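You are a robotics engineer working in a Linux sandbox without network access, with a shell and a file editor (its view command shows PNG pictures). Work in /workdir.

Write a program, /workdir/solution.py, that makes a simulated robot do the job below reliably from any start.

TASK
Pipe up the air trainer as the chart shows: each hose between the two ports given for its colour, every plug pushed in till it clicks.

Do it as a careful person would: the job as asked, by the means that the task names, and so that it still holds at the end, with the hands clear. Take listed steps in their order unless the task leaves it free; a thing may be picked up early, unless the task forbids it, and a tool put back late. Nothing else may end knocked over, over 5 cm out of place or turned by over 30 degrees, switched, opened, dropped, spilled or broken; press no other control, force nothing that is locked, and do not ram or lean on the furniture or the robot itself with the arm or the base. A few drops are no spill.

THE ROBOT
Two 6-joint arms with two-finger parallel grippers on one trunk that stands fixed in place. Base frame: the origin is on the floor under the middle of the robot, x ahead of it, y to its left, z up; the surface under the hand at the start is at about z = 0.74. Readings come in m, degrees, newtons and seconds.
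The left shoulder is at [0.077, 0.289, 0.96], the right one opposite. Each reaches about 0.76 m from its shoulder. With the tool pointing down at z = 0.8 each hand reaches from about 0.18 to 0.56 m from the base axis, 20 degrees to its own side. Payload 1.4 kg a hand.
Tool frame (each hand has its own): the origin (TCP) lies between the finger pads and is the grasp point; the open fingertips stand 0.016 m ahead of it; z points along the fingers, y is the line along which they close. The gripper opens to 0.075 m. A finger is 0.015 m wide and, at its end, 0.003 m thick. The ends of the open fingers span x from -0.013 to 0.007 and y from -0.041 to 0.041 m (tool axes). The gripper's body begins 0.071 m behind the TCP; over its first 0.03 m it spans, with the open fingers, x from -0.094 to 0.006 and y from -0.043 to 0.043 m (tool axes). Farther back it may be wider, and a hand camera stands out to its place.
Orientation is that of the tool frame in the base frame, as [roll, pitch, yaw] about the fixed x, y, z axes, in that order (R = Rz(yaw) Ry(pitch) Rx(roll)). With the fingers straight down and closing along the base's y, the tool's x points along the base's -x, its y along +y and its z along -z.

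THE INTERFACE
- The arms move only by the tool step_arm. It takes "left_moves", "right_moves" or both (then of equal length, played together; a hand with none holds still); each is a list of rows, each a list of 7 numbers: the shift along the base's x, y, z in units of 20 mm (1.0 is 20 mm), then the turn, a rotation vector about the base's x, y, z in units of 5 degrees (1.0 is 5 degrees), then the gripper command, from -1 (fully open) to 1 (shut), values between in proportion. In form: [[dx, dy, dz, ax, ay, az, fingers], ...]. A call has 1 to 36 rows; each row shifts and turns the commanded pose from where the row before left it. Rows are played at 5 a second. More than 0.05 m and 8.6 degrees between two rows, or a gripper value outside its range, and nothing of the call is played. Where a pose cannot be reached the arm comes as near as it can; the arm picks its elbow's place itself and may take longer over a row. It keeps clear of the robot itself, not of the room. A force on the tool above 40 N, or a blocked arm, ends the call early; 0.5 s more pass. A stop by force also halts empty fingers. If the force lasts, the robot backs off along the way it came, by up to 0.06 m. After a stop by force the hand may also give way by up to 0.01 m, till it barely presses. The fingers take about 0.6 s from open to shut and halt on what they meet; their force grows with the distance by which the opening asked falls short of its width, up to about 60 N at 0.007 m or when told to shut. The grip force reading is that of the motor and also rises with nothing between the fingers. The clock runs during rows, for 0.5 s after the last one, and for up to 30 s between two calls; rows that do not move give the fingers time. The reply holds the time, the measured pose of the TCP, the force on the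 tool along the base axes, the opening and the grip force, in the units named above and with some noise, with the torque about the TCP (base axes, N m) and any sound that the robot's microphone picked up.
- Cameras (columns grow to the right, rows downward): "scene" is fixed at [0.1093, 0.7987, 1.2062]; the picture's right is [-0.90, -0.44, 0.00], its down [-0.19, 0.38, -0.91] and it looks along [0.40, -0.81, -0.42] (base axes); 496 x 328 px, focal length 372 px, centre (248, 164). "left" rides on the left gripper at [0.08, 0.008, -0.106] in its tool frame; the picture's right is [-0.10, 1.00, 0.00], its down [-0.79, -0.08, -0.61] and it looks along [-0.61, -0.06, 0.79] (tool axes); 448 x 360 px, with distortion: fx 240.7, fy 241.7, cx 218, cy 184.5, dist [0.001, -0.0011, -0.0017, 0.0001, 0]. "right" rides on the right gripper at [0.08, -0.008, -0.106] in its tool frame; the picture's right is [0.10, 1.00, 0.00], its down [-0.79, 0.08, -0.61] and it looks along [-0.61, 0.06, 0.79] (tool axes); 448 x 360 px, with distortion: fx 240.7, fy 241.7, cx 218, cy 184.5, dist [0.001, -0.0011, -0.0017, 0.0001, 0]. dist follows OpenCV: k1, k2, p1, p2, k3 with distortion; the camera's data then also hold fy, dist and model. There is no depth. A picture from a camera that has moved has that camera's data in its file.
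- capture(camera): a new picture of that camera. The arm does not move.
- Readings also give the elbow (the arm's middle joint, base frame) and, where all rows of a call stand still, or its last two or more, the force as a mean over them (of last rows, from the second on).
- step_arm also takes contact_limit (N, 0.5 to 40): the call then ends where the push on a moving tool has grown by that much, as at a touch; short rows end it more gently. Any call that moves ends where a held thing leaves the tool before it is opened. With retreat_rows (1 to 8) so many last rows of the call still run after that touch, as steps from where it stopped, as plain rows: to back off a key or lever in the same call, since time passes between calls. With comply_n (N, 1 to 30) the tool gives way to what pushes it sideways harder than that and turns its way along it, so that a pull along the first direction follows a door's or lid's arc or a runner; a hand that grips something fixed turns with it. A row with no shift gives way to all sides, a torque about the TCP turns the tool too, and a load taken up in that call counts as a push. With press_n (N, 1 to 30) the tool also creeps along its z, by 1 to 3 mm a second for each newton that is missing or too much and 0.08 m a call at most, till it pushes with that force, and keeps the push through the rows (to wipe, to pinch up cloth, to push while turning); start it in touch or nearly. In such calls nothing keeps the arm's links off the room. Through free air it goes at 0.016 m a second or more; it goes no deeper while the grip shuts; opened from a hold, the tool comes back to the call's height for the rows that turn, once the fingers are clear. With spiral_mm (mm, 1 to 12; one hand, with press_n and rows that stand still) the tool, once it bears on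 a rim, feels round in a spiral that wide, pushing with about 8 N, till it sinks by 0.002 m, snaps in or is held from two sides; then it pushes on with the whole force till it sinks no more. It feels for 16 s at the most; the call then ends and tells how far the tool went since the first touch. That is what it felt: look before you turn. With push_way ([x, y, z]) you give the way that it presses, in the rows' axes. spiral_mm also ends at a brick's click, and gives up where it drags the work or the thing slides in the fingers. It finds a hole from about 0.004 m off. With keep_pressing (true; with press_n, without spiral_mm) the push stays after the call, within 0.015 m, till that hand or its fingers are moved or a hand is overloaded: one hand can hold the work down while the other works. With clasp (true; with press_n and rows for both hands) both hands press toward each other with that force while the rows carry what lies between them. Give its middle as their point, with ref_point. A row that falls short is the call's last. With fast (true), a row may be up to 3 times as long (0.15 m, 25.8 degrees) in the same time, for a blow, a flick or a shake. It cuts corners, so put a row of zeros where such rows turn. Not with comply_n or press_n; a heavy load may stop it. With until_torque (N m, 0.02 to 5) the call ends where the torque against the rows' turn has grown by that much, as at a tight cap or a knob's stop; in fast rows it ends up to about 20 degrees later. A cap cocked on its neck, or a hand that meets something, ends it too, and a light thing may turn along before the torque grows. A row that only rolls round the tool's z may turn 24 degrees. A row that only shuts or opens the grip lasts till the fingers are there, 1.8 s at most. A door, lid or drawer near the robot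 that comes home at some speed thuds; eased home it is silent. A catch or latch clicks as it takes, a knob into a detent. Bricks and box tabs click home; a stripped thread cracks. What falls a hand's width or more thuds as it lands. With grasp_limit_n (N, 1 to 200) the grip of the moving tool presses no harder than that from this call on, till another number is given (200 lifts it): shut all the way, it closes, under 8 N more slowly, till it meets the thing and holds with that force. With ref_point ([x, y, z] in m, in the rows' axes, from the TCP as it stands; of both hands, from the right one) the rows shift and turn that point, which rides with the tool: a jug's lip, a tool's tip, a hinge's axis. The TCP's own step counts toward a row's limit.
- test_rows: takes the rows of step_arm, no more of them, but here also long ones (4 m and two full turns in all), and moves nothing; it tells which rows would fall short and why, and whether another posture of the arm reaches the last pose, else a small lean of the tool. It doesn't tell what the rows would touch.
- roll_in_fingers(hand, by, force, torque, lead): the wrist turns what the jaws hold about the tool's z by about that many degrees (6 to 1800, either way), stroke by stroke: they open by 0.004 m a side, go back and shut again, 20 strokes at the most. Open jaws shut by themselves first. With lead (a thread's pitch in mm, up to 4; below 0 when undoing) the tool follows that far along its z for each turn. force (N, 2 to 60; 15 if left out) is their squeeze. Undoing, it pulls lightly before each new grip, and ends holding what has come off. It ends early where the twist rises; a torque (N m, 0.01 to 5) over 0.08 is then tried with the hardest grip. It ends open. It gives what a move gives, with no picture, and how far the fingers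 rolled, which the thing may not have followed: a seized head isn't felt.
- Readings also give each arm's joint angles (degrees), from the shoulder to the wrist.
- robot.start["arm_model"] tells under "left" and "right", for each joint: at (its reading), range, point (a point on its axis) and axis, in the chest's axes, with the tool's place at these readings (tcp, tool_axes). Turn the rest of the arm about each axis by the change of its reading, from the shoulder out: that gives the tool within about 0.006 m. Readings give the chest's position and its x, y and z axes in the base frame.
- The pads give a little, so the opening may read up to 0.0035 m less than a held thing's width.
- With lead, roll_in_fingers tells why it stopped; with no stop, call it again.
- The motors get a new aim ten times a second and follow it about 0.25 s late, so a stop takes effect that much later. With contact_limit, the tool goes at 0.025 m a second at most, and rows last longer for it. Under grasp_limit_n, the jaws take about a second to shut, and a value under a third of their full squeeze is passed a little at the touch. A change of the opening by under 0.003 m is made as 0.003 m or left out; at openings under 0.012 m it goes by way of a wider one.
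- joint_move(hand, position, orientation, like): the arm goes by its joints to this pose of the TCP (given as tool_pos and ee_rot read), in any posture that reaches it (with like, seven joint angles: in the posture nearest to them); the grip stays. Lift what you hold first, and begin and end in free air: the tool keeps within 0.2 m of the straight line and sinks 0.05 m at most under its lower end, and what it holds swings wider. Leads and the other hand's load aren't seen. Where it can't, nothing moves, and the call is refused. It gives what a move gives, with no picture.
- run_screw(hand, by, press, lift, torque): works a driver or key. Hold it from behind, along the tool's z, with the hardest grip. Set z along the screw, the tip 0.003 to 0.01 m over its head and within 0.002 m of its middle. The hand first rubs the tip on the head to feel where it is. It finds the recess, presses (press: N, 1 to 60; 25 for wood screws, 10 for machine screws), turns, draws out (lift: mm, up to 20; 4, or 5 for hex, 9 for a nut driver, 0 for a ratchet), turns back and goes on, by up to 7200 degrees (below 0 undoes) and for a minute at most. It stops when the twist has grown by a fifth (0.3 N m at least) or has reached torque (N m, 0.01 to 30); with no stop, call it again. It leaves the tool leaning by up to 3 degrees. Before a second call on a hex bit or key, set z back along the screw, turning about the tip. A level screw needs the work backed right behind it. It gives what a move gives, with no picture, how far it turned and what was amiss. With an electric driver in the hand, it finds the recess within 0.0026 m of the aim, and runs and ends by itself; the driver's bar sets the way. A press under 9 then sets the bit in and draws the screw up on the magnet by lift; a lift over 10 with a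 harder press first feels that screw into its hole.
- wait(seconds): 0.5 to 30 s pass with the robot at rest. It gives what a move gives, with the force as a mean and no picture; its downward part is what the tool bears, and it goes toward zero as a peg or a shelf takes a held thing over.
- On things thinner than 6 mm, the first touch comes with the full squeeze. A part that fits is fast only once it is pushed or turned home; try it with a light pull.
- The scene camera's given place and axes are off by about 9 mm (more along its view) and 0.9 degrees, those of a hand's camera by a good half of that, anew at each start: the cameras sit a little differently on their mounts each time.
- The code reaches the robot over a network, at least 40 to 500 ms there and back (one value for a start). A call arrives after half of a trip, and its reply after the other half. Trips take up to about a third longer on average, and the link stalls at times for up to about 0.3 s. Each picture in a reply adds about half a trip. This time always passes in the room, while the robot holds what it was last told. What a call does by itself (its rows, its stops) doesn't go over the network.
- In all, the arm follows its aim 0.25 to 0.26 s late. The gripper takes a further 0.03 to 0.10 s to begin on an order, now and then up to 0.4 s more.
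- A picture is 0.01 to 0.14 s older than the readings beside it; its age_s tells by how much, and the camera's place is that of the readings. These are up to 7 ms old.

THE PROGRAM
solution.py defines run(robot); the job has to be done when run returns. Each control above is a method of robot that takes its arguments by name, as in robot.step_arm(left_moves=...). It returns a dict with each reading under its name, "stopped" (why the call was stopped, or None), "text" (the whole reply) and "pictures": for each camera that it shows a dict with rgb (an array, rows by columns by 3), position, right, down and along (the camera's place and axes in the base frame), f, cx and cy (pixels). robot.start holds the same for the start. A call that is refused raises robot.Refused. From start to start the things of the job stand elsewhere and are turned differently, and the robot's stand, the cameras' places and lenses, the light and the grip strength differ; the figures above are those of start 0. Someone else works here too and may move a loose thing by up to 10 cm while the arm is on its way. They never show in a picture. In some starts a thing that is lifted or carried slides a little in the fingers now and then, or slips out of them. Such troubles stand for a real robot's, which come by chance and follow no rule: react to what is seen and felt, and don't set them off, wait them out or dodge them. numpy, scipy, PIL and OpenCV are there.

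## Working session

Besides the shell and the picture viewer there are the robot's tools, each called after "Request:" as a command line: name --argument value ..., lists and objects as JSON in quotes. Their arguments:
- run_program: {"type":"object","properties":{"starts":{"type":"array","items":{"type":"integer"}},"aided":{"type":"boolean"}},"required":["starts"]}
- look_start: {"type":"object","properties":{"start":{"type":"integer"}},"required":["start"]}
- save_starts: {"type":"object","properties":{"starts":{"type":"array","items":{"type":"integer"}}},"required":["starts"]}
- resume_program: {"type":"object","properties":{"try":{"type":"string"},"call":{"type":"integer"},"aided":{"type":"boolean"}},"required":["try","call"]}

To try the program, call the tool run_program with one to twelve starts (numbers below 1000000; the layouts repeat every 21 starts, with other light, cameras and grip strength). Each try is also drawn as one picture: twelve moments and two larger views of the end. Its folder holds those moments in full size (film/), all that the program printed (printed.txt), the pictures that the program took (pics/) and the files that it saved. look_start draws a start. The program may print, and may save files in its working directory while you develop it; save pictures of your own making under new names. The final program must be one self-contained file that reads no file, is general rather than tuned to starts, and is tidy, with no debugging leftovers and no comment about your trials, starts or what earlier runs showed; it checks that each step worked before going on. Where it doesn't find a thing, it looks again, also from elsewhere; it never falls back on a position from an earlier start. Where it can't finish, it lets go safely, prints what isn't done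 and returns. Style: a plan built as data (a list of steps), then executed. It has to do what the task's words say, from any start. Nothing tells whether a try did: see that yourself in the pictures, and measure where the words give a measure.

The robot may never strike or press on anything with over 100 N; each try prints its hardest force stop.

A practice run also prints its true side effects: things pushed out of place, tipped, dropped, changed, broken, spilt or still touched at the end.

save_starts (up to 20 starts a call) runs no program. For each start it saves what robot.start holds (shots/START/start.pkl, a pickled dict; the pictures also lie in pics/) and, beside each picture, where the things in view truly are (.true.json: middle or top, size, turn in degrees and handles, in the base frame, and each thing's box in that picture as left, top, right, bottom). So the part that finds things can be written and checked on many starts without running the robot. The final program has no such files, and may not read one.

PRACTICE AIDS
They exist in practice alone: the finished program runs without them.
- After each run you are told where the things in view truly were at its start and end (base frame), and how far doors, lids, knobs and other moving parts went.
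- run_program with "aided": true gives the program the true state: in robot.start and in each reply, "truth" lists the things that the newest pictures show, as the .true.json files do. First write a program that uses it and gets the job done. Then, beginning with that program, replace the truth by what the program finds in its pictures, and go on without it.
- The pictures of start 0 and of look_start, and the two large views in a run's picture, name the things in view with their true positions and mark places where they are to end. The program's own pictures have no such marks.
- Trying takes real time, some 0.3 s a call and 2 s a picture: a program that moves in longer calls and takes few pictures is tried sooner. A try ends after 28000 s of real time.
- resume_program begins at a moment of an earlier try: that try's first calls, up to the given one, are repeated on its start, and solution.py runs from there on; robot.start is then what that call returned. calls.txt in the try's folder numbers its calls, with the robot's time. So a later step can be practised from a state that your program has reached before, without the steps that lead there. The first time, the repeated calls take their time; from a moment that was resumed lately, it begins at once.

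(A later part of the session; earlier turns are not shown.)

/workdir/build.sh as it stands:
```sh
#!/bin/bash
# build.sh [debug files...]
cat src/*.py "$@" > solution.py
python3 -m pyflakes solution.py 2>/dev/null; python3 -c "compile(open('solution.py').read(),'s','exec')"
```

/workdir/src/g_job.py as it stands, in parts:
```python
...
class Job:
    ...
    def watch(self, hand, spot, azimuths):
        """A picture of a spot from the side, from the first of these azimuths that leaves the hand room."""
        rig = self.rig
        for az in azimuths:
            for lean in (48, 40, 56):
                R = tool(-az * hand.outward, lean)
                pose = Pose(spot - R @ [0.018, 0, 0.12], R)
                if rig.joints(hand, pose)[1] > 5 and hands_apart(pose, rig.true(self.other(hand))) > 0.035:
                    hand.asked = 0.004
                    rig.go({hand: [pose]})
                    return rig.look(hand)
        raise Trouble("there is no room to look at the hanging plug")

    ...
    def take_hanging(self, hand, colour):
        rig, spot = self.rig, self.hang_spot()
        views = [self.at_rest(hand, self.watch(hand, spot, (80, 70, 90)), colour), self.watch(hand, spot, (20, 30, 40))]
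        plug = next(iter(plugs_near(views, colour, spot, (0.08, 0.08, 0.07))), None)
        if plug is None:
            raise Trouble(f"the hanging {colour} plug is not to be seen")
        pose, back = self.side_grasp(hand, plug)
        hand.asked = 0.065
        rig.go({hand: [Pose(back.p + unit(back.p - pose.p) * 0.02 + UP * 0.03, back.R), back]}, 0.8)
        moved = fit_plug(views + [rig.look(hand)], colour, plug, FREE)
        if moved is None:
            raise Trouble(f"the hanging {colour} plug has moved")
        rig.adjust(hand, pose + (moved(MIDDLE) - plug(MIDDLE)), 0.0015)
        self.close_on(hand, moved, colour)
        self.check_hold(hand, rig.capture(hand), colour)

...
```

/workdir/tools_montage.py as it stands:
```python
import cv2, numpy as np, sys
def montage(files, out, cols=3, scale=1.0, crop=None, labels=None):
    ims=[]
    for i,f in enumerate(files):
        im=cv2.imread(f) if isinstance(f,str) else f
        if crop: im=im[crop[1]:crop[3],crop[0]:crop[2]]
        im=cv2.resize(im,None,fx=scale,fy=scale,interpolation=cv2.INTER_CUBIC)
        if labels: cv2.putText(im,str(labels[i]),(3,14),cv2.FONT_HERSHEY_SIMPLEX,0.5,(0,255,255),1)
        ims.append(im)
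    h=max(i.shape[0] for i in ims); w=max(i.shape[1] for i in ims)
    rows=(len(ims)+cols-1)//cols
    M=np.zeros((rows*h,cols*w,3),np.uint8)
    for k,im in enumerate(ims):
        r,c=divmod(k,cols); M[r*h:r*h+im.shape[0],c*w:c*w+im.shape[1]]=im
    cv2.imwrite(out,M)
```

```bash
cd /workdir && cat src/c_view.py src/d_board.py
```

```text
# ---------------------------------------------------------------- pictures

class View:
    """A white-balanced picture from a hand's camera, with its lens."""

    def __init__(self, picture, gap):
        rgb = picture["rgb"].astype(np.float32)
        upper = rgb[:len(rgb) // 2].reshape(-1, 3)
        grey = upper[(upper.mean(1) > 60) & (upper.max(1) < 245) & (np.ptp(upper, axis=1) < 0.45 * upper.mean(1))]
        self.rgb = rgb * np.float32(145 / np.median(grey, axis=0) if len(grey) > 500 else 1)
        self.size = np.array(rgb.shape[1::-1])
        self.focal = np.array([picture["f"], picture.get("fy", picture["f"])])
        self.centre = np.array([picture["cx"], picture["cy"]])
        self.dist = picture.get("dist", [0] * 5)
        axes = np.array([picture["right"], picture["down"], picture["along"]]).T
        self.stated = Pose(picture["position"], Rotation.from_matrix(axes).as_matrix())
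        self.gap = gap

    def _bend(self, xy):
        k1, k2, p1, p2, k3 = self.dist
        x, y = xy[..., 0], xy[..., 1]
        r = x * x + y * y
        radial = r * (k1 + r * (k2 + r * k3))
        return np.stack([x * radial + 2 * p1 * x * y + p2 * (r + 2 * x * x),
                         y * radial + 2 * p2 * x * y + p1 * (r + 2 * y * y)], -1)

    def pixels(self, points):
        """Where points given in the camera's frame show."""
        xy = points[..., :2] / np.maximum(points[..., 2:], 0.005)
        return (xy + self._bend(np.clip(xy, -1.5, 1.5))) * self.focal + self.centre

    def rays(self, uv):
        xy = (np.asarray(uv, float) - self.centre) / self.focal
        return np.concatenate([xy - self._bend(xy), np.ones_like(xy[..., :1])], -1)

    def shows(self, uv, margin=3):
        """Whether these pixels lie in the picture and not behind the hand's own fingers."""
        x, y = np.moveaxis((uv - self.centre) / self.focal, -1, 0)
        aside = np.abs(x) - self.gap * 3.4
        hidden = (y > -0.15) & (aside < 0.08 + 0.75 * (y + 0.15)) & ((aside > -0.06) | (y > 0.4))
        return np.all((uv > margin) & (uv < self.size - 1 - margin), -1) & ~hidden


def sample(image, uv):
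    """The image's values at a two-dimensional array of pixel positions."""
    uv = np.float32(uv)
    return cv2.remap(image, uv[..., 0], uv[..., 1], cv2.INTER_LINEAR)


def box(x0, x1, y0, y1):
    return np.array([[x0, y0], [x1, y0], [x1, y1], [x0, y1]], float)


def disc(x, y, radius, sides=16):
    return heading(np.arange(sides) * 360 / sides)[:, :2] * radius + [x, y]


class Shape:
    """A thing made of upright prisms, whose pose in a camera's frame is found from its outlines.

    A part is (outline, bottom, top in mm, its value in the feature image, whether its edges are looked for).
    """

    def __init__(self, parts, background):
        self.planes, self.bounds, edges = [], [], []
        for index, (outline, z0, z1, _, wanted) in enumerate(parts):
            low, high = (np.c_[outline, np.full(len(outline), z)] / 1000 for z in (z0, z1))
            sides = unit(np.cross(np.roll(low, -1, 0) - low, UP))
            self.planes.append(np.r_[np.c_[sides, dot(sides, low)], [[0, 0, 1, z1 / 1000], [0, 0, -1, -z0 / 1000]]])
            self.bounds.append([low.min(0), high.max(0)])
            for i in range(len(outline) if wanted else 0):
                for a, b, face in ((low[i - 1], low[i], -UP), (high[i - 1], high[i], UP), (low[i], high[i], sides[i])):
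                    n = round(norm(b - a) / (0.0015 if len(outline) > 4 else 0.004))
                    edges += [np.r_[a + (b - a) * (k + 0.5) / n, unit(b - a), sides[i - 1], face, index]
                              for k in range(n)]
        edges = np.array(edges)
        self.points, self.along, self.face1, self.face2 = np.split(edges[:, :12], 4, 1)
        self.part = edges[:, 12].astype(int)
        self.values = np.array([part[3] for part in parts] + [background], float)

    def first_hit(self, origin, rays):
        """Index of the part that each ray meets first, -1 for none."""
        best, hit = np.full(len(rays), np.inf), np.full(len(rays), -1)
        for index, planes in enumerate(self.planes):
            slope = rays @ planes[:, :3].T + 1e-12
            t = (planes[:, 3] - planes[:, :3] @ origin) / slope
            enter, leave = np.where(slope < 0, t, 0).max(1), np.where(slope > 0, t, np.inf).min(1)
            nearer = (enter < leave) & (enter < best)
            best[nearer], hit[nearer] = enter[nearer], index
        return hit

    def outline(self, view, pose):
        """Visible outline points, their pixels, their outward normals there and the step in value across them."""
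        eye, local = pose.inv().p, pose(self.points)
        uv = view.pixels(local)
        rim = dot(self.face1, self.points - eye) * dot(self.face2, self.points - eye) < 0
        keep = np.flatnonzero(rim & (local[:, 2] > 0.03) & view.shows(uv))
        points, uv = self.points[keep], uv[keep]
        normal = unit(view.pixels(pose(points + 1e-4 * self.along[keep])) - uv)[:, ::-1] * [1, -1]
        outward = view.pixels(pose(points + 1e-4 * (self.face1 + self.face2)[keep])) - uv
        normal *= np.sign(dot(normal, outward))[:, None]
        inner, outer = (self.first_hit(eye, view.rays(uv + normal * d) @ pose.R) for d in (-0.7, 1.5))
        step = self.values[outer] - self.values[inner]
        good = (inner == self.part[keep]) & (norm(step) > 50)
        return points[good], uv[good], normal[good], unit(step[good])

    def search(self, view, image, pose, reach):
        """The few poses, turned about the camera by up to reach pixels, that best lay the outlines on edges."""
        _, uv, normal, step = (a[::2] for a in self.outline(view, pose))
        if len(uv) < 20:
            return []
        smooth = cv2.GaussianBlur(image, (0, 0), 2.0)
        slopes = np.dstack([cv2.Sobel(smooth, cv2.CV_32F, *d) / 8 for d in ((1, 0), (0, 1))])
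        slopes /= 6 + norm(slopes)[..., None]
        wanted = np.c_[step * normal[:, :1], step * normal[:, 1:]]
        turns = np.arange(-reach, reach + 1, 3) / view.focal[0]
        grid = np.array([[a, b, c] for a in turns for b in turns for c in np.radians([-5, -2.5, 0, 2.5, 5])])
        score = dot(sample(slopes, view.pixels(view.rays(uv) @ rotv(-grid))), wanted).sum(1)
        found = []
        for _ in range(3):
            best = grid[score.argmax()]
            found.append(Pose(np.zeros(3), rotv(best)) * pose)
            score[norm((grid - best)[:, :2]) < 0.04] = -np.inf
        return found

    def edges(self, view, image, pose, reach):
        """For each outline point: pixels to the image's nearest edge, its weight, and the pixels per nudge."""
        points, uv, normal, step = self.outline(view, pose)
        if not len(points):
            return np.zeros((0, 8))
        t = np.arange(-reach - 1.5, reach + 1.6, 0.5)
        profile = dot(np.atleast_3d(sample(image, uv[:, None] + normal[:, None] * t[:, None])), step[:, None])
        slope, t = profile[:, 4:] - profile[:, :-4], t[2:-2]
        peaks = (slope[:, 1:-1] >= slope[:, :-2]) & (slope[:, 1:-1] > slope[:, 2:])
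        worth = peaks * np.tanh(slope[:, 1:-1] / 45) * np.exp(-0.5 * (t[1:-1] / reach) ** 2)
        k = worth.argmax(1) + 1
        a, b, c = (slope[np.arange(len(k)), k + d] for d in (-1, 0, 1))
        offset = t[k] + 0.25 * np.clip((c - a) / np.maximum(2 * b - a - c, 1e-6), -1, 1)
        J = [dot(view.pixels(pose.nudged(e * 1e-5)(points)) - uv, normal) / 1e-5 for e in np.eye(6)]
        return np.array([offset, np.where(worth.max(1) > 0.2, np.tanh(b / 45), 0), *J]).T

    def refine(self, sights, pose, spread, reaches):
        """Pulls the outlines onto the edges of each (view, image, camera).

        spread tells how far each of the pose's six freedoms may be off.
        """
        prior, stiffness = pose, np.diag(1 / np.square(spread))
        for reach in reaches:
            edges = np.vstack([self.edges(view, image, camera.inv() * pose, reach) for view, image, camera in sights])
            if len(edges) < 12:
                return Fit(pose, 0.0, 0, np.diag(np.square(spread)))
            offset, weight, J, move = edges[:, 0], edges[:, 1], edges[:, 2:], np.zeros(6)
            for _ in range(5):
                w = weight / (1 + ((offset - J @ move) / (0.3 * reach)) ** 2) ** 2
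                information = J.T * w @ J + stiffness
                move = np.linalg.solve(information, J.T * w @ offset - stiffness @ prior.offset_to(pose))
            pose = pose.nudged(move)
        fits = (np.abs(offset - J @ move) < reach / 2) & (weight > 0.3)
        return Fit(pose, fits.mean(), int(fits.sum()), np.linalg.inv(information))


Fit = namedtuple("Fit", "pose share count covariance")


# ---------------------------------------------------------------- the trainer

# Its own frame: the origin is on the table under the plate's middle, x points to the rear, y to the supply.
PORTS = {name: np.array([x, y, 62]) / 1000 for name, (x, y) in {
    "supply A": (45, 170), "supply B": (-45, 170), "button IN": (-55, 85), "button OUT": (-55, -5),
    "cylinder IN": (-55, -85), "main valve PILOT": (50, 20), "main valve IN": (50, -35),
    "main valve OUT": (50, -90)}.items()}
BUTTON = np.array([-55, 40, 62]) / 1000


def contrasts(rgb):
    """Brightness, blueness and greenness."""
    return np.float32(rgb) @ np.float32([[0.33, 0.33, 0.33], [-0.7, -0.3, 1.0], [-0.7, 1.0, -0.3]]).T


def trainer_shape():
    black, dark, grey, metal, white = contrasts(np.outer([27, 60, 140, 172, 240], np.ones(3)))
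    navy, collar, teal, copper = contrasts([(15, 35, 120), (45, 95, 205), (45, 190, 150), (190, 100, 50)])
    parts = [(box(-100, 100, -225, 225), 0, 18, metal, False),
             (box(-69, -41, -176, -101.5), 24, 50, metal, False),
             (box(-71.5, -38.5, -189.7, -175.5), 18, 51.5, black, True),
             (box(43, 57, -132, -110.5), 31, 45, copper, False),
             (disc(-55, 40, 14.5), 51.5, 60.5, grey, False), (disc(-55, 40, 10), 60.5, 61.8, teal, True),
             (disc(0, 170, 14), 51.5, 58.4, dark, False), (disc(0, 170, 13.2), 58.4, 58.5, white, True)]
    parts += [(box(x - 3.3, x + 3.3, -225, 225), 18, 18.05, dark, True) for x in (-50, 0, 50)]
    for block in ([-77.5, 77.5, 150.4, 189.6], [-73.5, -36.5, -23.5, 103.5],
                  [31.5, 68.5, -110.5, 40.5], [-73.5, -36.5, -101.5, -68.5]):
        parts += [(box(*np.add(block, [-4, 4, -4, 4])), 18, 25.2, navy, True), (box(*block), 25.2, 51.5, black, True)]
    for x, y, z in np.array(list(PORTS.values())) * 1000:
        parts += [(disc(x, y, 7.8, 8), 51.5, z - 4, dark, False), (disc(x, y, 7.6), z - 4, z, collar, True)]
    return Shape(parts, grey)


TRAINER = trainer_shape()


def fit_trainer(view, guesses, reach):
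    """The trainer's pose in the camera's frame, sought near the guesses; None if it does not show well."""
    image = cv2.GaussianBlur(contrasts(view.rgb), (0, 0), 0.6)
    fits = [TRAINER.refine([(view, image, ORIGIN)], pose, [0.03] * 3 + [0.08] * 3, (8, 6, 4, 3, 2, 2))
            for guess in guesses for pose in TRAINER.search(view, image, guess, reach)]
    return max((fit for fit in fits if fit.share > 0.6 and fit.count > 90),
               key=lambda fit: fit.share * fit.count ** 0.5, default=None)
```

```bash
cd /workdir && cat src/e_plug.py dev/debug.py dev/lib.py v.sh
```

```text
# ---------------------------------------------------------------- the plugs

# A plug's own frame: the origin is at its tip, z runs toward the hose; lying down, x points up.
STEM, SLEEVE_FROM, SLEEVE_TO, PLUG_LENGTH, PLUG_RADIUS = 0.015, 0.022, 0.042, 0.050, 0.007
PLUG = Shape([(disc(0, 0, 7), 15, 22, [0], False), (disc(0, 0, 6.8), 22, 42, [100], True),
              (disc(0, 0, 3), 42, 50, [100], False)], [0])
MIDDLE = UP * (SLEEVE_FROM + SLEEVE_TO) / 2
FREE = [0.008] * 3 + [0.3, 0.3, 0.001]
HUES = {"red": (3, 105), "yellow": (50, 125), "green": (134, 72), "blue": (-142, 95), "teal": (165, 95)}


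def tint(rgb, colour):
    """How much of that colour each pixel has: about 1 on a plug's sleeve, 0 on anything else."""
    hue, strength = HUES[colour]
    chroma = rgb @ np.float32([[0.816, -0.408, -0.408], [0, 0.707, -0.707], [0, 0, 0]]).T @ rotv(UP * np.radians(hue))
    return np.float32(np.clip((chroma[..., 0] - 2 * np.maximum(np.abs(chroma[..., 1]) - 5, 0)) / strength, 0, 1.5))


def plug_at(middle, axis):
    """The frame of a plug with its sleeve's middle here and its hose leaving along the axis."""
    y = unit(np.cross(axis, UP) + [0, 1e-9, 0])
    return Pose(middle - axis * MIDDLE[2], np.c_[np.cross(y, axis), y, axis])


def in_fingers(angle, ahead, along):
    """The pose of a held plug in the tool frame.

    Its axis makes that angle with the fingers and passes so far ahead of the TCP, so far along from its tip.
    """
    R = tool(0, angle).T
    return Pose(R @ [ahead, 0, -along], R)


def angle_of(held):
    return np.degrees(np.arctan2(-held.R[0, 2], -held.R[2, 2]))


def squeezed(held):
    """Where a plug between the fingers comes to lie when they shut."""
    R = tool(0, angle_of(held)).T
    return Pose(held(MIDDLE) * [1, 0, 1] - R @ MIDDLE, R)


def upright(held, tip, az):
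    """The tool pose, pointing toward az, that holds the plug upright with its tip here."""
    return Pose(tip, rotv(UP * np.radians(az))) * held.inv()


def fit_plug(views, colour, guess, spread):
    sights = [(view, cv2.GaussianBlur(tint(view.rgb, colour), (0, 0), 0.6) * 150, view.camera) for view in views]
    fit = PLUG.refine(sights, guess, spread, (5, 4, 3, 2.5, 2.5))
    return fit.pose if fit.share > 0.65 and fit.count > 16 * len(views) else None


def find_plugs(views, colour, centre, span, axes, spread):
    """The plugs of that colour that all views agree on, with sleeves within span of the centre; clearest first."""
    cell = 0.002
    grid = centre + np.stack(np.meshgrid(*(np.arange(-s, s + 1e-6, cell) for s in span), indexing="ij"), -1)
    masks = [np.clip(2 * tint(view.rgb, colour) - 0.4, 0, 1) for view in views]

    def coloured(view, mask, points):
        local = view.camera.inv()(points.reshape(len(points), -1, 3))
        return (sample(mask, view.pixels(local)) * (norm(local) < 0.6)).reshape(points.shape[:-1])

    blobs = ndimage.gaussian_filter(np.min([coloured(*pair, grid) for pair in zip(views, masks)], 0), 0.0035 / cell)
    # (along, across, weight): coloured sleeve and hose, nothing coloured beside them or on the metal end
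    marks = np.array([(s, w, 1 / 9) for s in (-7, 0, 7) for w in (-4, 0, 4)] + [(s, 0, 1 / 8) for s in (13, 17)]
                     + [(s, w, -1 / 8) for s in (-7, 0, 7) for w in (-11, 11)] + [(15, w, -1 / 8) for w in (-7, 7)]
                     + [(s, w, -1 / 8) for s in (-14, -18) for w in (-3, 0, 3)])
    guesses = []
    for middle in grid[(blobs == ndimage.maximum_filter(blobs, 9)) & (blobs > 0.55)][:200]:
        score = 0
        for view, mask in zip(views, masks):
            across = unit(np.cross(axes, middle - view.camera.p))
            points = middle + (marks[:, :1] * axes[:, None] + marks[:, 1:2] * across[:, None]) / 1000
            score = score + coloured(view, mask, points) @ marks[:, 2] / len(views)
        guesses.append((score.max(), plug_at(middle, axes[score.argmax()])))
    found = []
    for score, guess in sorted(guesses, key=lambda pair: -pair[0])[:6]:
        plug = fit_plug(views, colour, guess, spread) if score > 0.55 else None
        if plug and all(norm(plug(MIDDLE) - other(MIDDLE)) > 0.01 for other in found):
            found.append(plug)
    return found


def lying_plugs(view, colour, height):
    """The plugs whose axes lie level at that height."""
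    return find_plugs([view], colour, np.r_[view.camera.p[:2], height], (0.4, 0.4, 0),
                      heading(np.arange(0, 360, 6.0)), [0.001, 0.01, 0.01, 0.3, 0.02, 0.001])


def plugs_near(views, colour, centre, span):
    """The plugs that hang or lie in any way near the centre, from two or more views."""
    rise = np.linspace(-0.5, 1, 500)
    axes = heading(np.arange(len(rise)) * 137.508) * np.sqrt(1 - rise ** 2)[:, None] + np.outer(rise, UP)
    return find_plugs(views, colour, centre, span, axes, FREE)


def sleeve_start(view, plug, colour):
    """How far along its axis a plug lies from this pose in the camera's frame; None if no such plug shows."""
    side = unit(plug.inv().p * [1, 1, 0])
    along = np.arange(-0.014, 0.014, 0.00025)
    points = (side * PLUG_RADIUS + np.outer(along + SLEEVE_FROM, UP)
              + np.array([-0.002, 0, 0.002])[:, None, None] * np.cross(UP, side))
    profile = sample(tint(view.rgb, colour), view.pixels(plug(points))).mean(0)
    profile = np.minimum(profile, np.percentile(profile, 85))
    rise = np.convolve(np.pad(profile, 12, "edge"), np.r_[np.ones(12), 0, -np.ones(12)] / 12, "valid")
    return along[rise.argmax()] if rise.max() > 0.15 else None


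def fingertip(view, near):
    """Pixel of the dark fingertip near this one, if it stands against a plain, light ground."""
    x, y = np.round(near).astype(int) - 22
    patch = cv2.resize(view.rgb[y:y + 45, x:x + 45].max(2), None, fx=4, fy=4, interpolation=cv2.INTER_CUBIC)
    dark, light = np.percentile(patch[-20:], 8), np.median(patch[:80])
    labels = cv2.connectedComponents(np.uint8(patch < (dark + light) / 2))[1]
    finger = labels == np.bincount(labels[-1], minlength=2)[1:].argmax() + 1
    rows, columns = np.nonzero(finger)
    if light < dark + 40 or not len(rows) or not 8 < rows.min() < 150:
        return None
    top = rows.min()
    if not (10 < finger[top + 10].sum() < 45 and finger[top + 28].sum() < 75):
        return None
    return (np.array([columns[rows < top + 12].mean(), top]) + 0.5) / 4 - 0.5 + [x, y]



# ---- development wrapper
import pickle, time, traceback, functools, sys
class Spy:
    def __init__(s, robot):
        s.r, s.start, s.Refused = robot, robot.start, robot.Refused
        s.log = [('start', {}, robot.start)]; s.t = robot.start.get('t'); s.truth = robot.start.get('truth') or []; s.t0 = time.time(); s.last=robot.start
    def __getattr__(s, name):
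        def call(**kw):
            try: r = getattr(s.r, name)(**kw)
            except s.Refused as e:
                say('   REFUSED', str(e)[:200]); raise
            s.log.append((name, kw, r))
            if 't' in r: s.t = r['t']; s.last=r
            if r.get('truth'): s.truth = r['truth']
            h = [l for l in r['text'].split('\n') if 'heard' in l or 'out of reach' in l]
            if h or (r.get('stopped') and 'contact_limit' not in kw): say('   !', sys._getframe(2).f_code.co_name, [x[:150] for x in h], (r.get('stopped') or '')[:150])
            if len(s.log) > MAXCALLS: raise KeyboardInterrupt
            return r
        return call
MAXCALLS = 1200
FAILS = []; MAXFAILS = 3
SPY = None
OUT = []; VIEWS = []
def say(*a):
    OUT.append('%d %.0fs ' % (len(SPY.log) - 1, SPY.t) + ' '.join(str(x) for x in a))
def fmt(x):
    if isinstance(x, Hand): return x.side
    if isinstance(x, Grasp): return 'G(%.2f %s %s lean %d turn %d)' % (x.merit, x.hand.side, fmt(x.plug), x.lean, x.turn)
    if isinstance(x, Pose): return 'P(%.0f %.0f %.0f az%.0f el%.0f)' % (*(x.p * 1e3), azimuth(x.R[:, 2]), np.degrees(np.arccos(abs(x.R[2,2])-1e-12)))
    if isinstance(x, dict): return '{' + ' '.join(fmt(k) + ':' + fmt(v) for k, v in x.items()) + '}'
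    if isinstance(x, np.ndarray) and x.ndim == 1: return str((x * 1e3).round(1).tolist())
    if isinstance(x, np.ndarray): return 'R'
    if isinstance(x, View): return ''
    if isinstance(x, float): return '%.4g' % x
    if isinstance(x, (list, tuple)): return '[' + ' '.join(fmt(v) for v in x) + ']'
    return str(x)
COL = ['red']
def plugs():
    return ' '.join('<%s t%s>' % (' '.join('%.0f' % (c * 1e3) for c in t['centre']), t.get('tilt')) for t in SPY.truth if t['name'] == COL[0] + ' hose plug')
def holds(job):
    out=[]
    for h in job.hands:
        if h.held:
            p=job.rig.true(h)*h.held
            out.append('%s(%s t%.0f a%.0f g%.1f)'%(h.side[0].upper(),' '.join('%.0f'%c for c in p([0,0,.025])*1e3),np.degrees(np.arccos(np.clip(p.R[2,2],-1,1))),angle_of(h.held),h.gap*1e3))
    return ' '.join(out)
TOP = {step[0] for stage in PLAN for step in stage}
def trace(cls, name, before=False):
    f = getattr(cls, name, None)
    if f is None: return
    @functools.wraps(f)
    def g(self, *a, **k):
        if name in TOP and a and a[0] in CHART: COL[0] = a[0]
        if before: say('>', name, *[fmt(x) for x in a])
        try: r = f(self, *a, **k)
        except Trouble as e:
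            say('X', name, e, holds(self), plugs())
            if name in TOP and sys._getframe(1).f_code.co_name == 'run':
                FAILS.append('%s: %s' % (name, e))
                if len(FAILS) >= MAXFAILS: raise KeyboardInterrupt
            raise
        say('<', name, '' if before else fmt([x for x in a if isinstance(x,(Hand,str))]), '=', fmt(r), holds(self), plugs())
        return r
    setattr(cls, name, g)
for n in TOP | set('take_hanging let_hang insert'.split()): trace(Job, n, True)
for n in 'feel_in push tip_offset approach standby steepen close_on side_grasp at_rest line_up'.split(): trace(Job, n)
_sight = Rig.sight
def sight(self, hand, view, fit):
    c = view.camera; _sight(self, hand, view, fit); d = c.offset_to(view.camera); e = view.camera.offset_to(self.board() * fit.pose.inv())
    say('  sight', hand.side, '%.2f %d' % (fit.share, fit.count), 'ok' if view.trainer else 'REJECTED', fmt(d[:3]), np.degrees(d[3:]).round(1), 'left', fmt(e[:3]), np.degrees(e[3:]).round(1))
Rig.sight = sight
_capture = Rig.capture
def capture(self, hand):
    v = _capture(self, hand); VIEWS.append((len(SPY.log) - 1, hand.side, v, SPY.log[-1][2], hand.held, self.mount(hand), self.board(), sys._getframe(1).f_code.co_name + '<' + sys._getframe(2).f_code.co_name, COL[0])); return v
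Rig.capture = capture
_play = Rig.play
def play(self, aims, **o):
    r = _play(self, aims, **o)
    caller = sys._getframe(1).f_code.co_name
    hand = next(iter(aims))
    if caller in ('push', 'feel_in', 'touch_down'): say('    ', caller, fmt(self.true(hand).p), 'F', SPY.last[hand.side + '_contact_force'], plugs())
    return r
Rig.play = play
_run = run
def run(robot):
    global SPY
    SPY = Spy(robot)
    try:
        _run(SPY)
    except KeyboardInterrupt:
        say('limit')
    except Exception:
        say(traceback.format_exc()); print(OUT[-1][-600:])
    finally:
        say('real %.0f' % (time.time() - SPY.t0))
        open('trace.txt', 'w').write('\n'.join(OUT) + '\n')
        pr = lambda p: p and (p.p, p.R)
        pickle.dump([dict(i=i, side=s, pic=r['pictures'][s], gap=v.gap, cam=pr(v.camera), truth=r.get('truth'), held=pr(h), mount=pr(m), board=pr(b), trainer=pr(v.trainer), who=w, colour=c) for i, s, v, r, h, m, b, w, c in VIEWS], open('views.pkl', 'wb'))
        pickle.dump([(n, kw, {k: v for k, v in r.items() if k != 'pictures'}) if i else (n, kw, r) for i, (n, kw, r) in enumerate(SPY.log)], open('log.pkl', 'wb'))
        print(OUT[-1])
import sys,glob,pickle,json,time,os
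os.chdir('/workdir'); sys.path.insert(0,'/workdir')
from tools_montage import montage
def load_src(ns,upto='z'):
    for f in sorted(glob.glob('src/*.py')):
        if os.path.basename(f)[0]<=upto: exec(compile(open(f).read(),f,'exec'),ns)
def log_pics(path):
    """(name, hand, picture, last reading, truth)"""
    L=pickle.load(open(path,'rb')); last=L[0][2]; out=[]
    for i,(n,kw,r) in enumerate(L):
        if 'left_tool_pos' in r: last=r
        for h,p in r.get('pictures',{}).items():
            if h!='scene': out.append((path.split('/')[1]+'_%d%s'%(i,h[0]),h,p,last,r.get('truth')))
    return out
def get_views(run):
    out={}
    for d in pickle.load(open(run+'/views.pkl','rb')):
        v=View(d['pic'],d['gap']); v.camera=Pose(*d['cam']); v.truth=d['truth']; v.raw=d['pic']['rgb']; out[d['i']]=v
        for k in ('held','mount','board','trainer'): setattr(v,k,d.get(k) and Pose(*d[k]))
        v.who=d.get('who'); v.colour=d.get('colour'); v.side=d['side']; v.i=d['i']
    return out
def draw_plug(v,plugs,zoom=4,half=40,at=None):
    im=cv2.resize(np.ascontiguousarray(v.raw[...,::-1]),None,fx=zoom,fy=zoom,interpolation=cv2.INTER_CUBIC)
    for p in plugs:
        loc=v.camera.inv()*p
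        for q in list(PLUG.outline(v,loc)[1])+list(v.pixels(loc([[0,0,0],[0,0,0.05]]))):
            cv2.circle(im,tuple(int(round((c+.5)*zoom-.5)) for c in q),1,(255,255,255),-1)
    if half is None: return im
    c=v.pixels(v.camera.inv()(plugs[0](MIDDLE) if at is None else at)); x,y=(np.clip(c,half,v.size-half)*zoom).astype(int)
    return im[y-half*zoom:y+half*zoom,x-half*zoom:x+half*zoom]
#!/bin/bash
# montage of a run's pictures: v.sh RUN first count [cols] [scale]
python3 - "$@" <<'P'
import sys,glob
from tools_montage import *
a=sys.argv[1:]
d=sorted(glob.glob('runs/'+a[0]+'*'))[-1]
f=sorted(glob.glob(d+'/pics/*.png'))
print(d,len(f))
f=f[int(a[1]):][:int(a[2])]
montage(f,'tmp/m1.png',int(a[3]) if len(a)>3 else 4,float(a[4]) if len(a)>4 else 1.0,labels=[x.split('/')[-1] for x in f])
P
```

```bash
cd /workdir && sed -i 's/hands_apart(pose, rig.true(self.other(hand))) > 0.035:/hands_apart(pose, rig.true(self.other(hand))) > 0.03:/; s/self.watch(hand, spot, (20, 30, 40))/self.watch(hand, spot, (20, 30, 40, 50))/' src/g_job.py && ./build.sh dev/debug.py
```

```text
(no output)
```

Request:
run_program --starts '[0,1,2,3]' --aided true

```text
start 0: the program ran to its end; ended at 98 s after 62 calls; force stops 0; side effects: air red hose a is still touched; air red hose b is still touched; air red hose is still touched; picture: runs/018_start0/film.png
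truly, at the start (base frame, m): blue hose middle [0.475, 0.349, 0.743]; blue hose plug middle [0.367, 0.392, 0.747], turned -98.0 degrees; blue hose plug middle [0.359, 0.337, 0.747], turned -98.0 degrees; green hose middle [0.51, 0.26, 0.743]; green hose plug middle [0.429, 0.292, 0.747], turned -97.0 degrees; green hose plug middle [0.422, 0.237, 0.747], turned -97.0 degrees; red hose middle [0.536, -0.309, 0.743]; red hose plug middle [0.447, -0.287, 0.747], turned -86.0 degrees; red hose plug middle [0.45, -0.342, 0.747], turned -86.0 degrees; yellow hose middle [0.502, -0.436, 0.743]; yellow hose plug middle [0.411, -0.42, 0.747], turned -82.0 degrees; yellow hose plug middle [0.418, -0.475, 0.747], turned -83.0 degrees; trainer push button middle [0.475, 0.04, 0.799], slid to -0.0 (shut 0.0, open 0.004)
truly, at the end (base frame, m): blue hose middle [0.475, 0.349, 0.743]; blue hose plug middle [0.367, 0.392, 0.747], turned -98.0 degrees; blue hose plug middle [0.359, 0.337, 0.747], turned -98.0 degrees; green hose middle [0.51, 0.26, 0.743]; green hose plug middle [0.429, 0.292, 0.747], turned -97.0 degrees; green hose plug middle [0.422, 0.237, 0.747], turned -97.0 degrees; red hose middle [0.311, 0.031, 1.083]; red hose plug middle [0.349, -0.023, 1.091], turned -39.0 degrees; red hose plug middle [0.273, 0.034, 0.962], turned 114.0 degrees; yellow hose middle [0.502, -0.436, 0.743]; yellow hose plug middle [0.411, -0.42, 0.747], turned -82.0 degrees; yellow hose plug middle [0.418, -0.475, 0.747], turned -83.0 degrees; trainer push button middle [0.475, 0.04, 0.799], slid to -0.0 (shut 0.0, open 0.004)
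truly, parts that move: trainer push button slides from 0 (shut) to 4 (open) mm: -0 at the start, -0 to -0 on the way, -0 at the end
the fingers missed the red plug
the hanging red plug is not to be seen
62 97s real 227

start 1: the program ran to its end; ended at 281 s after 194 calls; force stops 0; side effects: air blue hose b is still touched; picture: runs/018_start1/film.png
truly, at the start (base frame, m): blue hose middle [0.575, 0.553, 0.743]; blue hose plug middle [0.46, 0.574, 0.747], turned -87.0 degrees; blue hose plug middle [0.463, 0.519, 0.747], turned -87.0 degrees; green hose middle [0.461, 0.38, 0.743]; green hose plug middle [0.374, 0.36, 0.747], turned -58.0 degrees; green hose plug middle [0.403, 0.312, 0.747], turned -58.0 degrees; red hose middle [0.496, -0.159, 0.743]; red hose plug middle [0.403, -0.171, 0.747], turned -60.0 degrees; red hose plug middle [0.431, -0.219, 0.747], turned -60.0 degrees; yellow hose middle [0.612, -0.301, 0.743]; yellow hose plug middle [0.52, -0.307, 0.747], turned -69.0 degrees; yellow hose plug middle [0.54, -0.359, 0.747], turned -69.0 degrees; trainer push button middle [0.475, 0.14, 0.799], slid to -0.0 (shut 0.0, open 0.004)
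truly, at the end (base frame, m): blue hose middle [0.373, -0.019, 1.078]; blue hose plug middle [0.396, -0.015, 0.875], turned 41.0 degrees; blue hose plug middle [0.347, 0.023, 1.198], turned -143.0 degrees; green hose middle [0.461, 0.38, 0.743]; green hose plug middle [0.374, 0.36, 0.747], turned -58.0 degrees; green hose plug middle [0.403, 0.312, 0.747], turned -58.0 degrees; red hose middle [0.543, 0.076, 0.832]; red hose plug middle [0.58, 0.12, 0.812], turned 173.0 degrees; red hose plug middle [0.475, 0.095, 0.812], turned -38.0 degrees; yellow hose middle [0.612, -0.301, 0.743]; yellow hose plug middle [0.52, -0.307, 0.747], turned -69.0 degrees; yellow hose plug middle [0.54, -0.359, 0.747], turned -69.0 degrees; trainer push button middle [0.475, 0.14, 0.799], slid to -0.0 (shut 0.0, open 0.004); piping chart middle [0.756, -0.009, 0.873], turned -101.0 degrees
truly, parts that move: trainer push button slides from 0 (shut) to 4 (open) mm: -0 at the start, -0 to -0 on the way, -0 at the end
the hanging red plug is not to be seen
the hanging blue plug has moved
194 281s real 725

start 2: the program ran to its end; ended at 371 s after 204 calls; force stops 2, the hardest at 44 N; side effects: air blue hose b is still touched; picture: runs/018_start2/film.png
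truly, at the start (base frame, m): blue hose middle [0.551, 0.393, 0.743]; blue hose plug middle [0.439, 0.425, 0.747], turned -92.0 degrees; blue hose plug middle [0.437, 0.369, 0.747], turned -92.0 degrees; green hose middle [0.413, 0.279, 0.743]; green hose plug middle [0.33, 0.313, 0.747], turned -94.0 degrees; green hose plug middle [0.326, 0.257, 0.747], turned -94.0 degrees; red hose middle [0.577, -0.249, 0.743]; red hose plug middle [0.481, -0.24, 0.747], turned -65.0 degrees; red hose plug middle [0.505, -0.291, 0.747], turned -65.0 degrees; yellow hose middle [0.405, -0.375, 0.743]; yellow hose plug middle [0.315, -0.394, 0.747], turned -61.0 degrees; yellow hose plug middle [0.342, -0.443, 0.747], turned -61.0 degrees; trainer push button middle [0.475, 0.04, 0.799], slid to -0.0 (shut 0.0, open 0.004)
truly, at the end (base frame, m): blue hose middle [0.343, -0.007, 1.061]; blue hose plug middle [0.337, -0.002, 0.856], turned 46.0 degrees; blue hose plug middle [0.336, 0.028, 1.179], turned -142.0 degrees; green hose middle [0.413, 0.262, 0.743]; green hose plug middle [0.334, 0.307, 0.747], turned -104.0 degrees; green hose plug middle [0.326, 0.257, 0.747], turned -104.0 degrees; red hose middle [0.535, -0.013, 0.828]; red hose plug middle [0.58, 0.02, 0.813], turned 126.0 degrees; red hose plug middle [0.475, -0.005, 0.812], turned 24.0 degrees; yellow hose middle [0.405, -0.375, 0.743]; yellow hose plug middle [0.315, -0.394, 0.747], turned -61.0 degrees; yellow hose plug middle [0.342, -0.443, 0.747], turned -61.0 degrees; trainer push button middle [0.475, 0.04, 0.799], slid to -0.0 (shut 0.0, open 0.004)
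truly, parts that move: trainer push button slides from 0 (shut) to 4 (open) mm: -0 at the start, -0 to -0 on the way, -0 at the end
the hanging blue plug is not to be seen
the hanging blue plug has moved
204 370s real 931

start 3: the program ran to its end; ended at 314 s after 194 calls; force stops 0; side effects: air blue hose b is still touched; picture: runs/018_start3/film.png
truly, at the start (base frame, m): blue hose middle [0.587, 0.305, 0.743]; blue hose plug middle [0.491, 0.371, 0.747], turned -111.0 degrees; green hose middle [0.596, 0.206, 0.743]; green hose plug middle [0.539, 0.264, 0.747], turned -128.0 degrees; green hose plug middle [0.504, 0.22, 0.747], turned -128.0 degrees; red hose middle [0.505, -0.313, 0.743]; red hose plug middle [0.417, -0.287, 0.747], turned -89.0 degrees; red hose plug middle [0.418, -0.343, 0.747], turned -89.0 degrees; yellow hose middle [0.606, -0.412, 0.743]; yellow hose plug middle [0.517, -0.435, 0.747], turned -58.0 degrees; yellow hose plug middle [0.547, -0.483, 0.747], turned -58.0 degrees; trainer push button middle [0.475, -0.01, 0.799], slid to -0.0 (shut 0.0, open 0.004)
truly, at the end (base frame, m): blue hose middle [0.372, -0.013, 1.073]; blue hose plug middle [0.384, -0.012, 0.869], turned 38.0 degrees; blue hose plug middle [0.352, 0.027, 1.195], turned -142.0 degrees; green hose middle [0.596, 0.205, 0.743]; green hose plug middle [0.539, 0.263, 0.747], turned -132.0 degrees; green hose plug middle [0.504, 0.22, 0.747], turned -128.0 degrees; red hose middle [0.549, -0.071, 0.828]; red hose plug middle [0.58, -0.03, 0.812], turned -155.0 degrees; red hose plug middle [0.475, -0.055, 0.813], turned -44.0 degrees; yellow hose middle [0.606, -0.411, 0.743]; yellow hose plug middle [0.518, -0.435,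 0.747], turned -58.0 degrees; yellow hose plug middle [0.547, -0.483, 0.747], turned -58.0 degrees; trainer push button middle [0.475, -0.01, 0.799], slid to -0.0 (shut 0.0, open 0.004)
truly, parts that move: trainer push button slides from 0 (shut) to 4 (open) mm: -0 at the start, -0 to -0 on the way, -0 at the end
the fingers missed the blue plug
the hanging blue plug is not to be seen
194 313s real 759
```

```bash
cd /workdir && for s in 0 1; do echo == $s; grep -v sight runs/018_start$s/trace.txt | cut -c1-230; done
```

```text
== 0
0 0s > find_trainer
3 4s < find_trainer  = None  <447 -287 747 t90> <450 -342 747 t90>
3 4s > calibrate left
10 18s < calibrate  = None  <447 -287 747 t90> <450 -342 747 t90>
10 18s > calibrate right
17 28s < calibrate  = None  <447 -287 747 t90> <450 -342 747 t90>
17 28s > pick_up red
23 38s      touch_down [456.5, -287.1, 758.7] F [-5.8, -0.3, 2.0] <447 -287 747 t90> <450 -342 747 t90>
24 39s < close_on [right red] = None R(450 -288 747 t90 a80 g12.9) <447 -287 747 t90> <450 -342 747 t90>
25 44s < pick_up  = None R(465 -287 1090 t11 a80 g12.9) <458 -285 1091 t12> <565 -285 900 t7>
25 44s > hand_over red
26 48s > take_hanging left red
39 65s < at_rest [left red] =  R(352 -25 1092 t10 a80 g12.9) <349 -24 1091 t11> <384 0 879 t7>
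41 68s < side_grasp [left] = [P(380 8 892 az-55 el57) P(348 46 888 az-55 el57)] R(351 -25 1092 t10 a80 g12.9) <349 -24 1091 t11> <384 0 879 t7>
48 80s X close_on the fingers missed the red plug R(352 -25 1092 t10 a80 g12.9) <349 -24 1091 t11> <374 2 891 t10>
48 80s X take_hanging the fingers missed the red plug R(352 -25 1092 t10 a80 g12.9) <349 -24 1091 t11> <374 2 891 t10>
48 80s X hand_over the fingers missed the red plug R(352 -25 1092 t10 a80 g12.9) <349 -24 1091 t11> <374 2 891 t10>
48 80s > pick_up red
48 80s < pick_up  = None R(352 -25 1092 t10 a80 g12.9) <349 -24 1091 t11> <374 2 891 t10>
48 80s > hand_over red
49 81s > take_hanging left red
53 84s < at_rest [left red] =  R(352 -25 1092 t10 a80 g12.9) <349 -23 1091 t11> <353 85 976 t13>
55 87s X take_hanging the hanging red plug is not to be seen R(351 -25 1092 t10 a80 g12.9) <349 -23 1091 t11> <272 32 961 t5>
55 87s X hand_over the hanging red plug is not to be seen R(351 -25 1092 t10 a80 g12.9) <349 -23 1091 t11> <272 32 961 t5>
55 87s > pick_up red
55 87s < pick_up  = None R(351 -25 1092 t10 a80 g12.9) <349 -23 1091 t11> <272 32 961 t5>
55 87s > hand_over red
56 90s > take_hanging left red
60 94s < at_rest [left red] =  R(351 -25 1092 t10 a80 g12.9) <349 -23 1091 t11> <353 86 979 t13>
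62 97s X take_hanging the hanging red plug is not to be seen R(351 -25 1092 t10 a80 g12.9) <349 -23 1091 t11> <273 34 961 t6>
62 97s X hand_over the hanging red plug is not to be seen R(351 -25 1092 t10 a80 g12.9) <349 -23 1091 t11> <273 34 961 t6>
62 97s limit
62 97s real 227
== 1
0 0s > find_trainer
3 4s < find_trainer  = None  <403 -171 747 t90> <431 -219 747 t90>
3 4s > calibrate left
10 16s < calibrate  = None  <403 -171 747 t90> <431 -219 747 t90>
10 16s > calibrate right
17 26s < calibrate  = None  <403 -171 747 t90> <431 -219 747 t90>
17 26s > pick_up red
22 34s      touch_down [438.1, -214.6, 759.2] F [-2.4, -0.6, 1.8] <403 -171 747 t90> <431 -219 747 t90>
23 35s < close_on [right red] = None R(432 -218 746 t90 a80 g12.9) <403 -171 747 t90> <430 -217 747 t90>
24 40s < pick_up  = None R(448 -215 1088 t11 a80 g12.9) <528 -185 888 t9> <441 -215 1087 t12>
24 40s > hand_over red
25 43s > take_hanging left red
41 61s < at_rest [left red] =  R(353 -24 1091 t11 a80 g12.9) <367 13 876 t13> <348 -27 1088 t12>
43 64s < side_grasp [left] = [P(365 22 889 az-58 el51) P(333 60 896 az-58 el51)] R(353 -24 1091 t11 a80 g12.9) <367 13 876 t13> <348 -27 1088 t12>
48 72s < close_on [left red] = None L(368 13 877 t13 a58 g13.2) R(353 -24 1091 t11 a80 g12.9) <366 12 876 t14> <348 -27 1088 t12>
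49 72s < take_hanging  = None L(368 13 876 t13 a58 g13.2) R(353 -24 1091 t11 a80 g12.9) <366 12 876 t14> <348 -27 1088 t12>
49 72s > let_hang left right red
52 78s < let_hang  = None L(352 26 1091 t12 a58 g13.2) <350 21 1091 t11> <341 -15 890 t28>
52 78s > take_hanging right red
59 85s < at_rest [right red] =  L(352 26 1092 t12 a58 g13.3) <350 21 1092 t11> <349 -9 889 t28>
61 88s X take_hanging the hanging red plug is not to be seen L(351 26 1093 t12 a58 g13.3) <350 21 1092 t11> <349 -9 889 t28>
61 88s X hand_over the hanging red plug is not to be seen L(351 26 1093 t12 a58 g13.3) <350 21 1092 t11> <349 -9 889 t28>
61 88s > pick_up red
61 88s < pick_up  = None L(351 26 1093 t12 a58 g13.3) <350 21 1092 t11> <349 -9 889 t28>
61 88s > hand_over red
62 90s > take_hanging right red
69 97s < at_rest [right red] =  L(350 25 1092 t12 a58 g13.2) <349 20 1091 t11> <349 -9 889 t28>
71 100s < side_grasp [right] = [P(353 -21 897 az95 el76) P(349 -67 877 az95 el76)] L(350 25 1092 t12 a58 g13.2) <349 20 1091 t11> <349 -9 889 t28>
77 111s < close_on [right red] = None L(350 25 1092 t12 a58 g13.2) R(351 -8 889 t29 a50 g13.9) <349 20 1091 t11> <348 -9 889 t31>
78 111s < take_hanging  = None L(350 25 1092 t12 a58 g13.2) R(351 -8 890 t29 a50 g13.9) <349 20 1091 t11> <348 -9 889 t31>
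78 111s < hand_over  = None L(350 25 1092 t12 a58 g13.2) R(351 -8 890 t29 a50 g13.9) <349 20 1091 t11> <348 -9 889 t31>
78 111s > plug_in red main valve PILOT
78 111s < approach [left main valve PILOT] = -48 L(350 25 1092 t12 a58 g13.2) R(351 -8 890 t29 a50 g13.9) <349 20 1091 t11> <348 -9 889 t31>
78 111s < standby [right red] = P(537 -18 917 az25 el50) L(350 25 1092 t12 a58 g13.2) R(351 -8 890 t29 a50 g13.9) <349 20 1091 t11> <348 -9 889 t31>
79 116s > insert left red main valve PILOT -48
83 120s < line_up [left red main valve PILOT] = P(-56 -125 127 az85 el85) L(577 124 834 t0 a58 g13.2) R(543 -15 905 t0 a50 g13.9) <576 121 833 t1> <541 -15 903 t1>
87 123s < line_up [left red main valve PILOT] = P(-55 -102 121 az85 el85) L(576 124 829 t0 a58 g13.2) R(543 -15 904 t0 a50 g13.9) <577 121 828 t1> <541 -15 903 t1>
88 124s      feel_in [570.4, 130.0, 841.3] F [-8.4, 1.9, 3.6] <577 121 827 t1> <541 -15 903 t1>
89 127s      feel_in [573.4, 128.5, 837.7] F [-6.7, 1.1, 0.6] <580 120 823 t1> <541 -15 902 t1>
89 127s < feel_in [left] = True L(579 122 824 t1 a58 g13.2) R(543 -15 904 t0 a50 g13.9) <580 120 823 t1> <541 -15 902 t1>
90 127s < tip_offset [left main valve PILOT] = [-0.3, 0.9, -3.4] L(579 122 824 t1 a58 g13.2) R(543 -15 904 t0 a50 g13.9) <580 120 823 t1> <541 -15 902 t1>
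91 130s      push [572.9, 131.0, 835.2] F [-1.2, -0.7, 5.4] <580 120 822 t0> <541 -15 902 t1>
92 131s      push [570.6, 133.0, 829.2] F [5.5, -4.7, 4.6] <579 120 818 t1> <541 -15 902 t1>
93 133s      push [572.8, 132.1, 834.0] F [10.7, -5.8, -5.7] <579 120 818 t2> <541 -15 902 t1>
93 133s < push [left] = False L(579 126 820 t2 a58 g13.2) R(543 -15 904 t0 a50 g13.9) <579 120 818 t2> <541 -15 902 t1>
97 139s < close_on [left red] = None L(579 123 818 t0 a21 g13.2) R(543 -15 903 t1 a50 g13.9) <580 120 818 t0> <541 -15 902 t1>
97 139s < steepen [left red main valve PILOT] = None L(579 123 818 t0 a21 g13.2) R(543 -15 903 t1 a50 g13.9) <580 120 818 t0> <541 -15 902 t1>
98 141s      push [575.5, 127.7, 830.1] F [-8.5, 2.0, 9.4] <580 120 818 t0> <540 -15 902 t1>
99 142s      push [573.6, 128.1, 827.1] F [-6.4, 1.7, 16.7] <580 120 816 t1> <540 -15 902 t1>
100 144s    ! play ['heard: snap'] 
100 144s      push [572.1, 129.8, 820.8] F [-2.9, -0.3, 20.5] <580 120 812 t1> <540 -15 902 t1>
101 145s      push [575.5, 127.5, 826.2] F [9.2, -3.3, 6.0] <580 120 812 t1> <540 -15 901 t1>
101 145s < push [left] = True L(579 124 811 t1 a21 g13.2) R(543 -15 903 t1 a50 g13.9) <580 120 812 t1> <540 -15 901 t1>
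101 145s < insert  = None L(579 124 811 t1 a21 g13.2) R(543 -15 903 t1 a50 g13.9) <580 120 812 t1> <540 -15 901 t1>
103 148s < plug_in  = None R(543 -15 903 t1 a50 g13.9) <580 120 812 t1> <541 -15 901 t1>
103 148s > plug_in red button OUT
103 148s < approach [right button OUT] = 40 R(543 -15 903 t1 a50 g13.9) <580 120 812 t1> <541 -15 901 t1>
105 153s > insert right red button OUT 40
109 157s < line_up [right red button OUT] = P(-31 -133 207 az95 el87) R(472 95 834 t0 a50 g13.9) <580 120 812 t1> <470 94 832 t1>
113 161s < line_up [right red button OUT] = P(-35 -109 202 az94 el87) R(472 94 831 t0 a50 g13.9) <580 120 812 t1> <472 92 831 t1>
114 162s      feel_in [461.5, 87.0, 838.9] F [-1.8, -2.1, 2.4] <580 120 812 t1> <470 90 828 t1>
115 164s      feel_in [464.5, 87.5, 837.4] F [-4.4, -4.9, 5.3] <580 120 812 t1> <472 91 827 t1>
116 168s      feel_in [467.0, 91.1, 834.6] F [-6.4, -6.6, 2.7] <580 120 812 t1> <475 95 824 t1>
116 168s < feel_in [right] = True R(474 97 822 t0 a50 g13.9) <580 120 812 t1> <475 95 824 t1>
117 168s < tip_offset [right button OUT] = [0.0, -0.0, -3.9] R(475 97 824 t0 a50 g13.9) <580 120 812 t1> <475 95 824 t1>
118 170s      push [466.6, 89.8, 830.1] F [-1.3, -0.3, 5.9] <580 120 812 t0> <474 95 819 t2>
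119 172s      push [465.0, 87.9, 823.3] F [-2.8, -2.5, 16.6] <580 120 812 t0> <474 95 817 t2>
120 173s      push [467.2, 89.9, 828.1] F [-0.4, -1.1, 7.8] <580 120 812 t0> <474 94 817 t3>
120 173s < push [right] = False R(474 96 816 t2 a50 g13.9) <580 120 812 t0> <474 94 817 t3>
125 180s < close_on [right red] = None R(474 97 819 t0 a25 g13.4) <580 120 812 t0> <475 95 817 t1>
125 180s < steepen [right red button OUT] = None R(474 97 819 t0 a25 g13.4) <580 120 812 t0> <475 95 817 t1>
126 182s      push [468.8, 91.3, 826.9] F [3.8, 4.3, 13.9] <580 120 812 t0> <475 95 817 t1>
127 184s    ! play ['heard: snap'] 
127 184s      push [467.7, 88.8, 820.3] F [0.7, 1.5, 18.7] <580 120 812 t0> <475 95 812 t1>
128 185s      push [470.2, 91.4, 823.9] F [-0.1, 1.3, 5.7] <580 120 812 t0> <475 95 812 t0>
128 185s < push [right] = True R(475 95 812 t1 a25 g13.4) <580 120 812 t0> <475 95 812 t0>
128 185s < insert  = None R(475 95 812 t1 a25 g13.4) <580 120 812 t0> <475 95 812 t0>
130 188s < plug_in  = None  <580 120 812 t0> <475 95 812 t0>
130 188s > pick_up blue
137 200s      touch_down [464.5, 523.6, 756.8] F [0.5, -1.5, 3.6] <460 574 747 t90> <463 519 747 t90>
138 201s < close_on [left blue] = None L(462 525 747 t90 a90 g12.9) <460 574 747 t90> <463 520 747 t90>
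139 206s < pick_up  = None L(413 502 1194 t22 a90 g12.9) <502 512 876 t5> <413 498 1192 t22>
139 206s > hand_over blue
140 212s > take_hanging right blue
159 234s < at_rest [right blue] =  L(348 30 1195 t21 a90 g12.9) <381 -9 867 t3> <349 27 1193 t22>
161 236s < side_grasp [right] = [P(381 -5 877 az73 el53) P(364 -52 876 az73 el53)] L(348 30 1195 t21 a90 g12.9) <380 0 867 t5> <348 27 1193 t22>
163 240s X take_hanging the hanging blue plug has moved L(348 30 1195 t21 a90 g12.9) <381 -9 867 t3> <348 26 1193 t22>
163 240s X hand_over the hanging blue plug has moved L(348 30 1195 t21 a90 g12.9) <381 -9 867 t3> <348 26 1193 t22>
163 240s > pick_up blue
163 240s < pick_up  = None L(348 30 1195 t21 a90 g12.9) <381 -9 867 t3> <348 26 1193 t22>
163 240s > hand_over blue
164 242s > take_hanging right blue
171 249s < at_rest [right blue] =  L(348 30 1196 t21 a90 g12.9) <381 -9 867 t3> <348 26 1194 t22>
173 251s < side_grasp [right] = [P(378 -10 879 az50 el54) P(346 -48 882 az50 el54)] L(348 30 1196 t21 a90 g12.9) <379 -5 868 t4> <348 26 1194 t22>
179 261s < close_on [right blue] = None L(348 30 1196 t21 a90 g12.9) R(383 -4 865 t3 a52 g13.2) <387 2 869 t2> <348 26 1194 t22>
180 261s < take_hanging  = None L(348 30 1196 t21 a90 g12.9) R(383 -4 869 t3 a52 g13.2) <387 2 869 t2> <348 26 1194 t22>
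180 261s > let_hang left right blue
183 268s < let_hang  = None L(347 26 1200 t20 a90 g12.9) <374 -12 874 t4> <347 23 1198 t21>
183 268s > take_hanging right blue
190 274s < at_rest [right blue] =  L(347 27 1200 t20 a90 g12.9) <375 -17 874 t3> <347 23 1198 t21>
192 277s < side_grasp [right] = [P(372 9 876 az-26 el59) P(322 13 881 az-26 el59)] L(347 27 1200 t20 a90 g12.9) <356 -8 873 t6> <347 23 1198 t21>
194 281s X take_hanging the hanging blue plug has moved L(347 27 1200 t20 a90 g12.9) <387 -10 874 t4> <347 23 1198 t21>
194 281s X hand_over the hanging blue plug has moved L(347 27 1200 t20 a90 g12.9) <387 -10 874 t4> <347 23 1198 t21>
194 281s limit
194 281s real 725
```

View /workdir/runs/018_start1/film.png

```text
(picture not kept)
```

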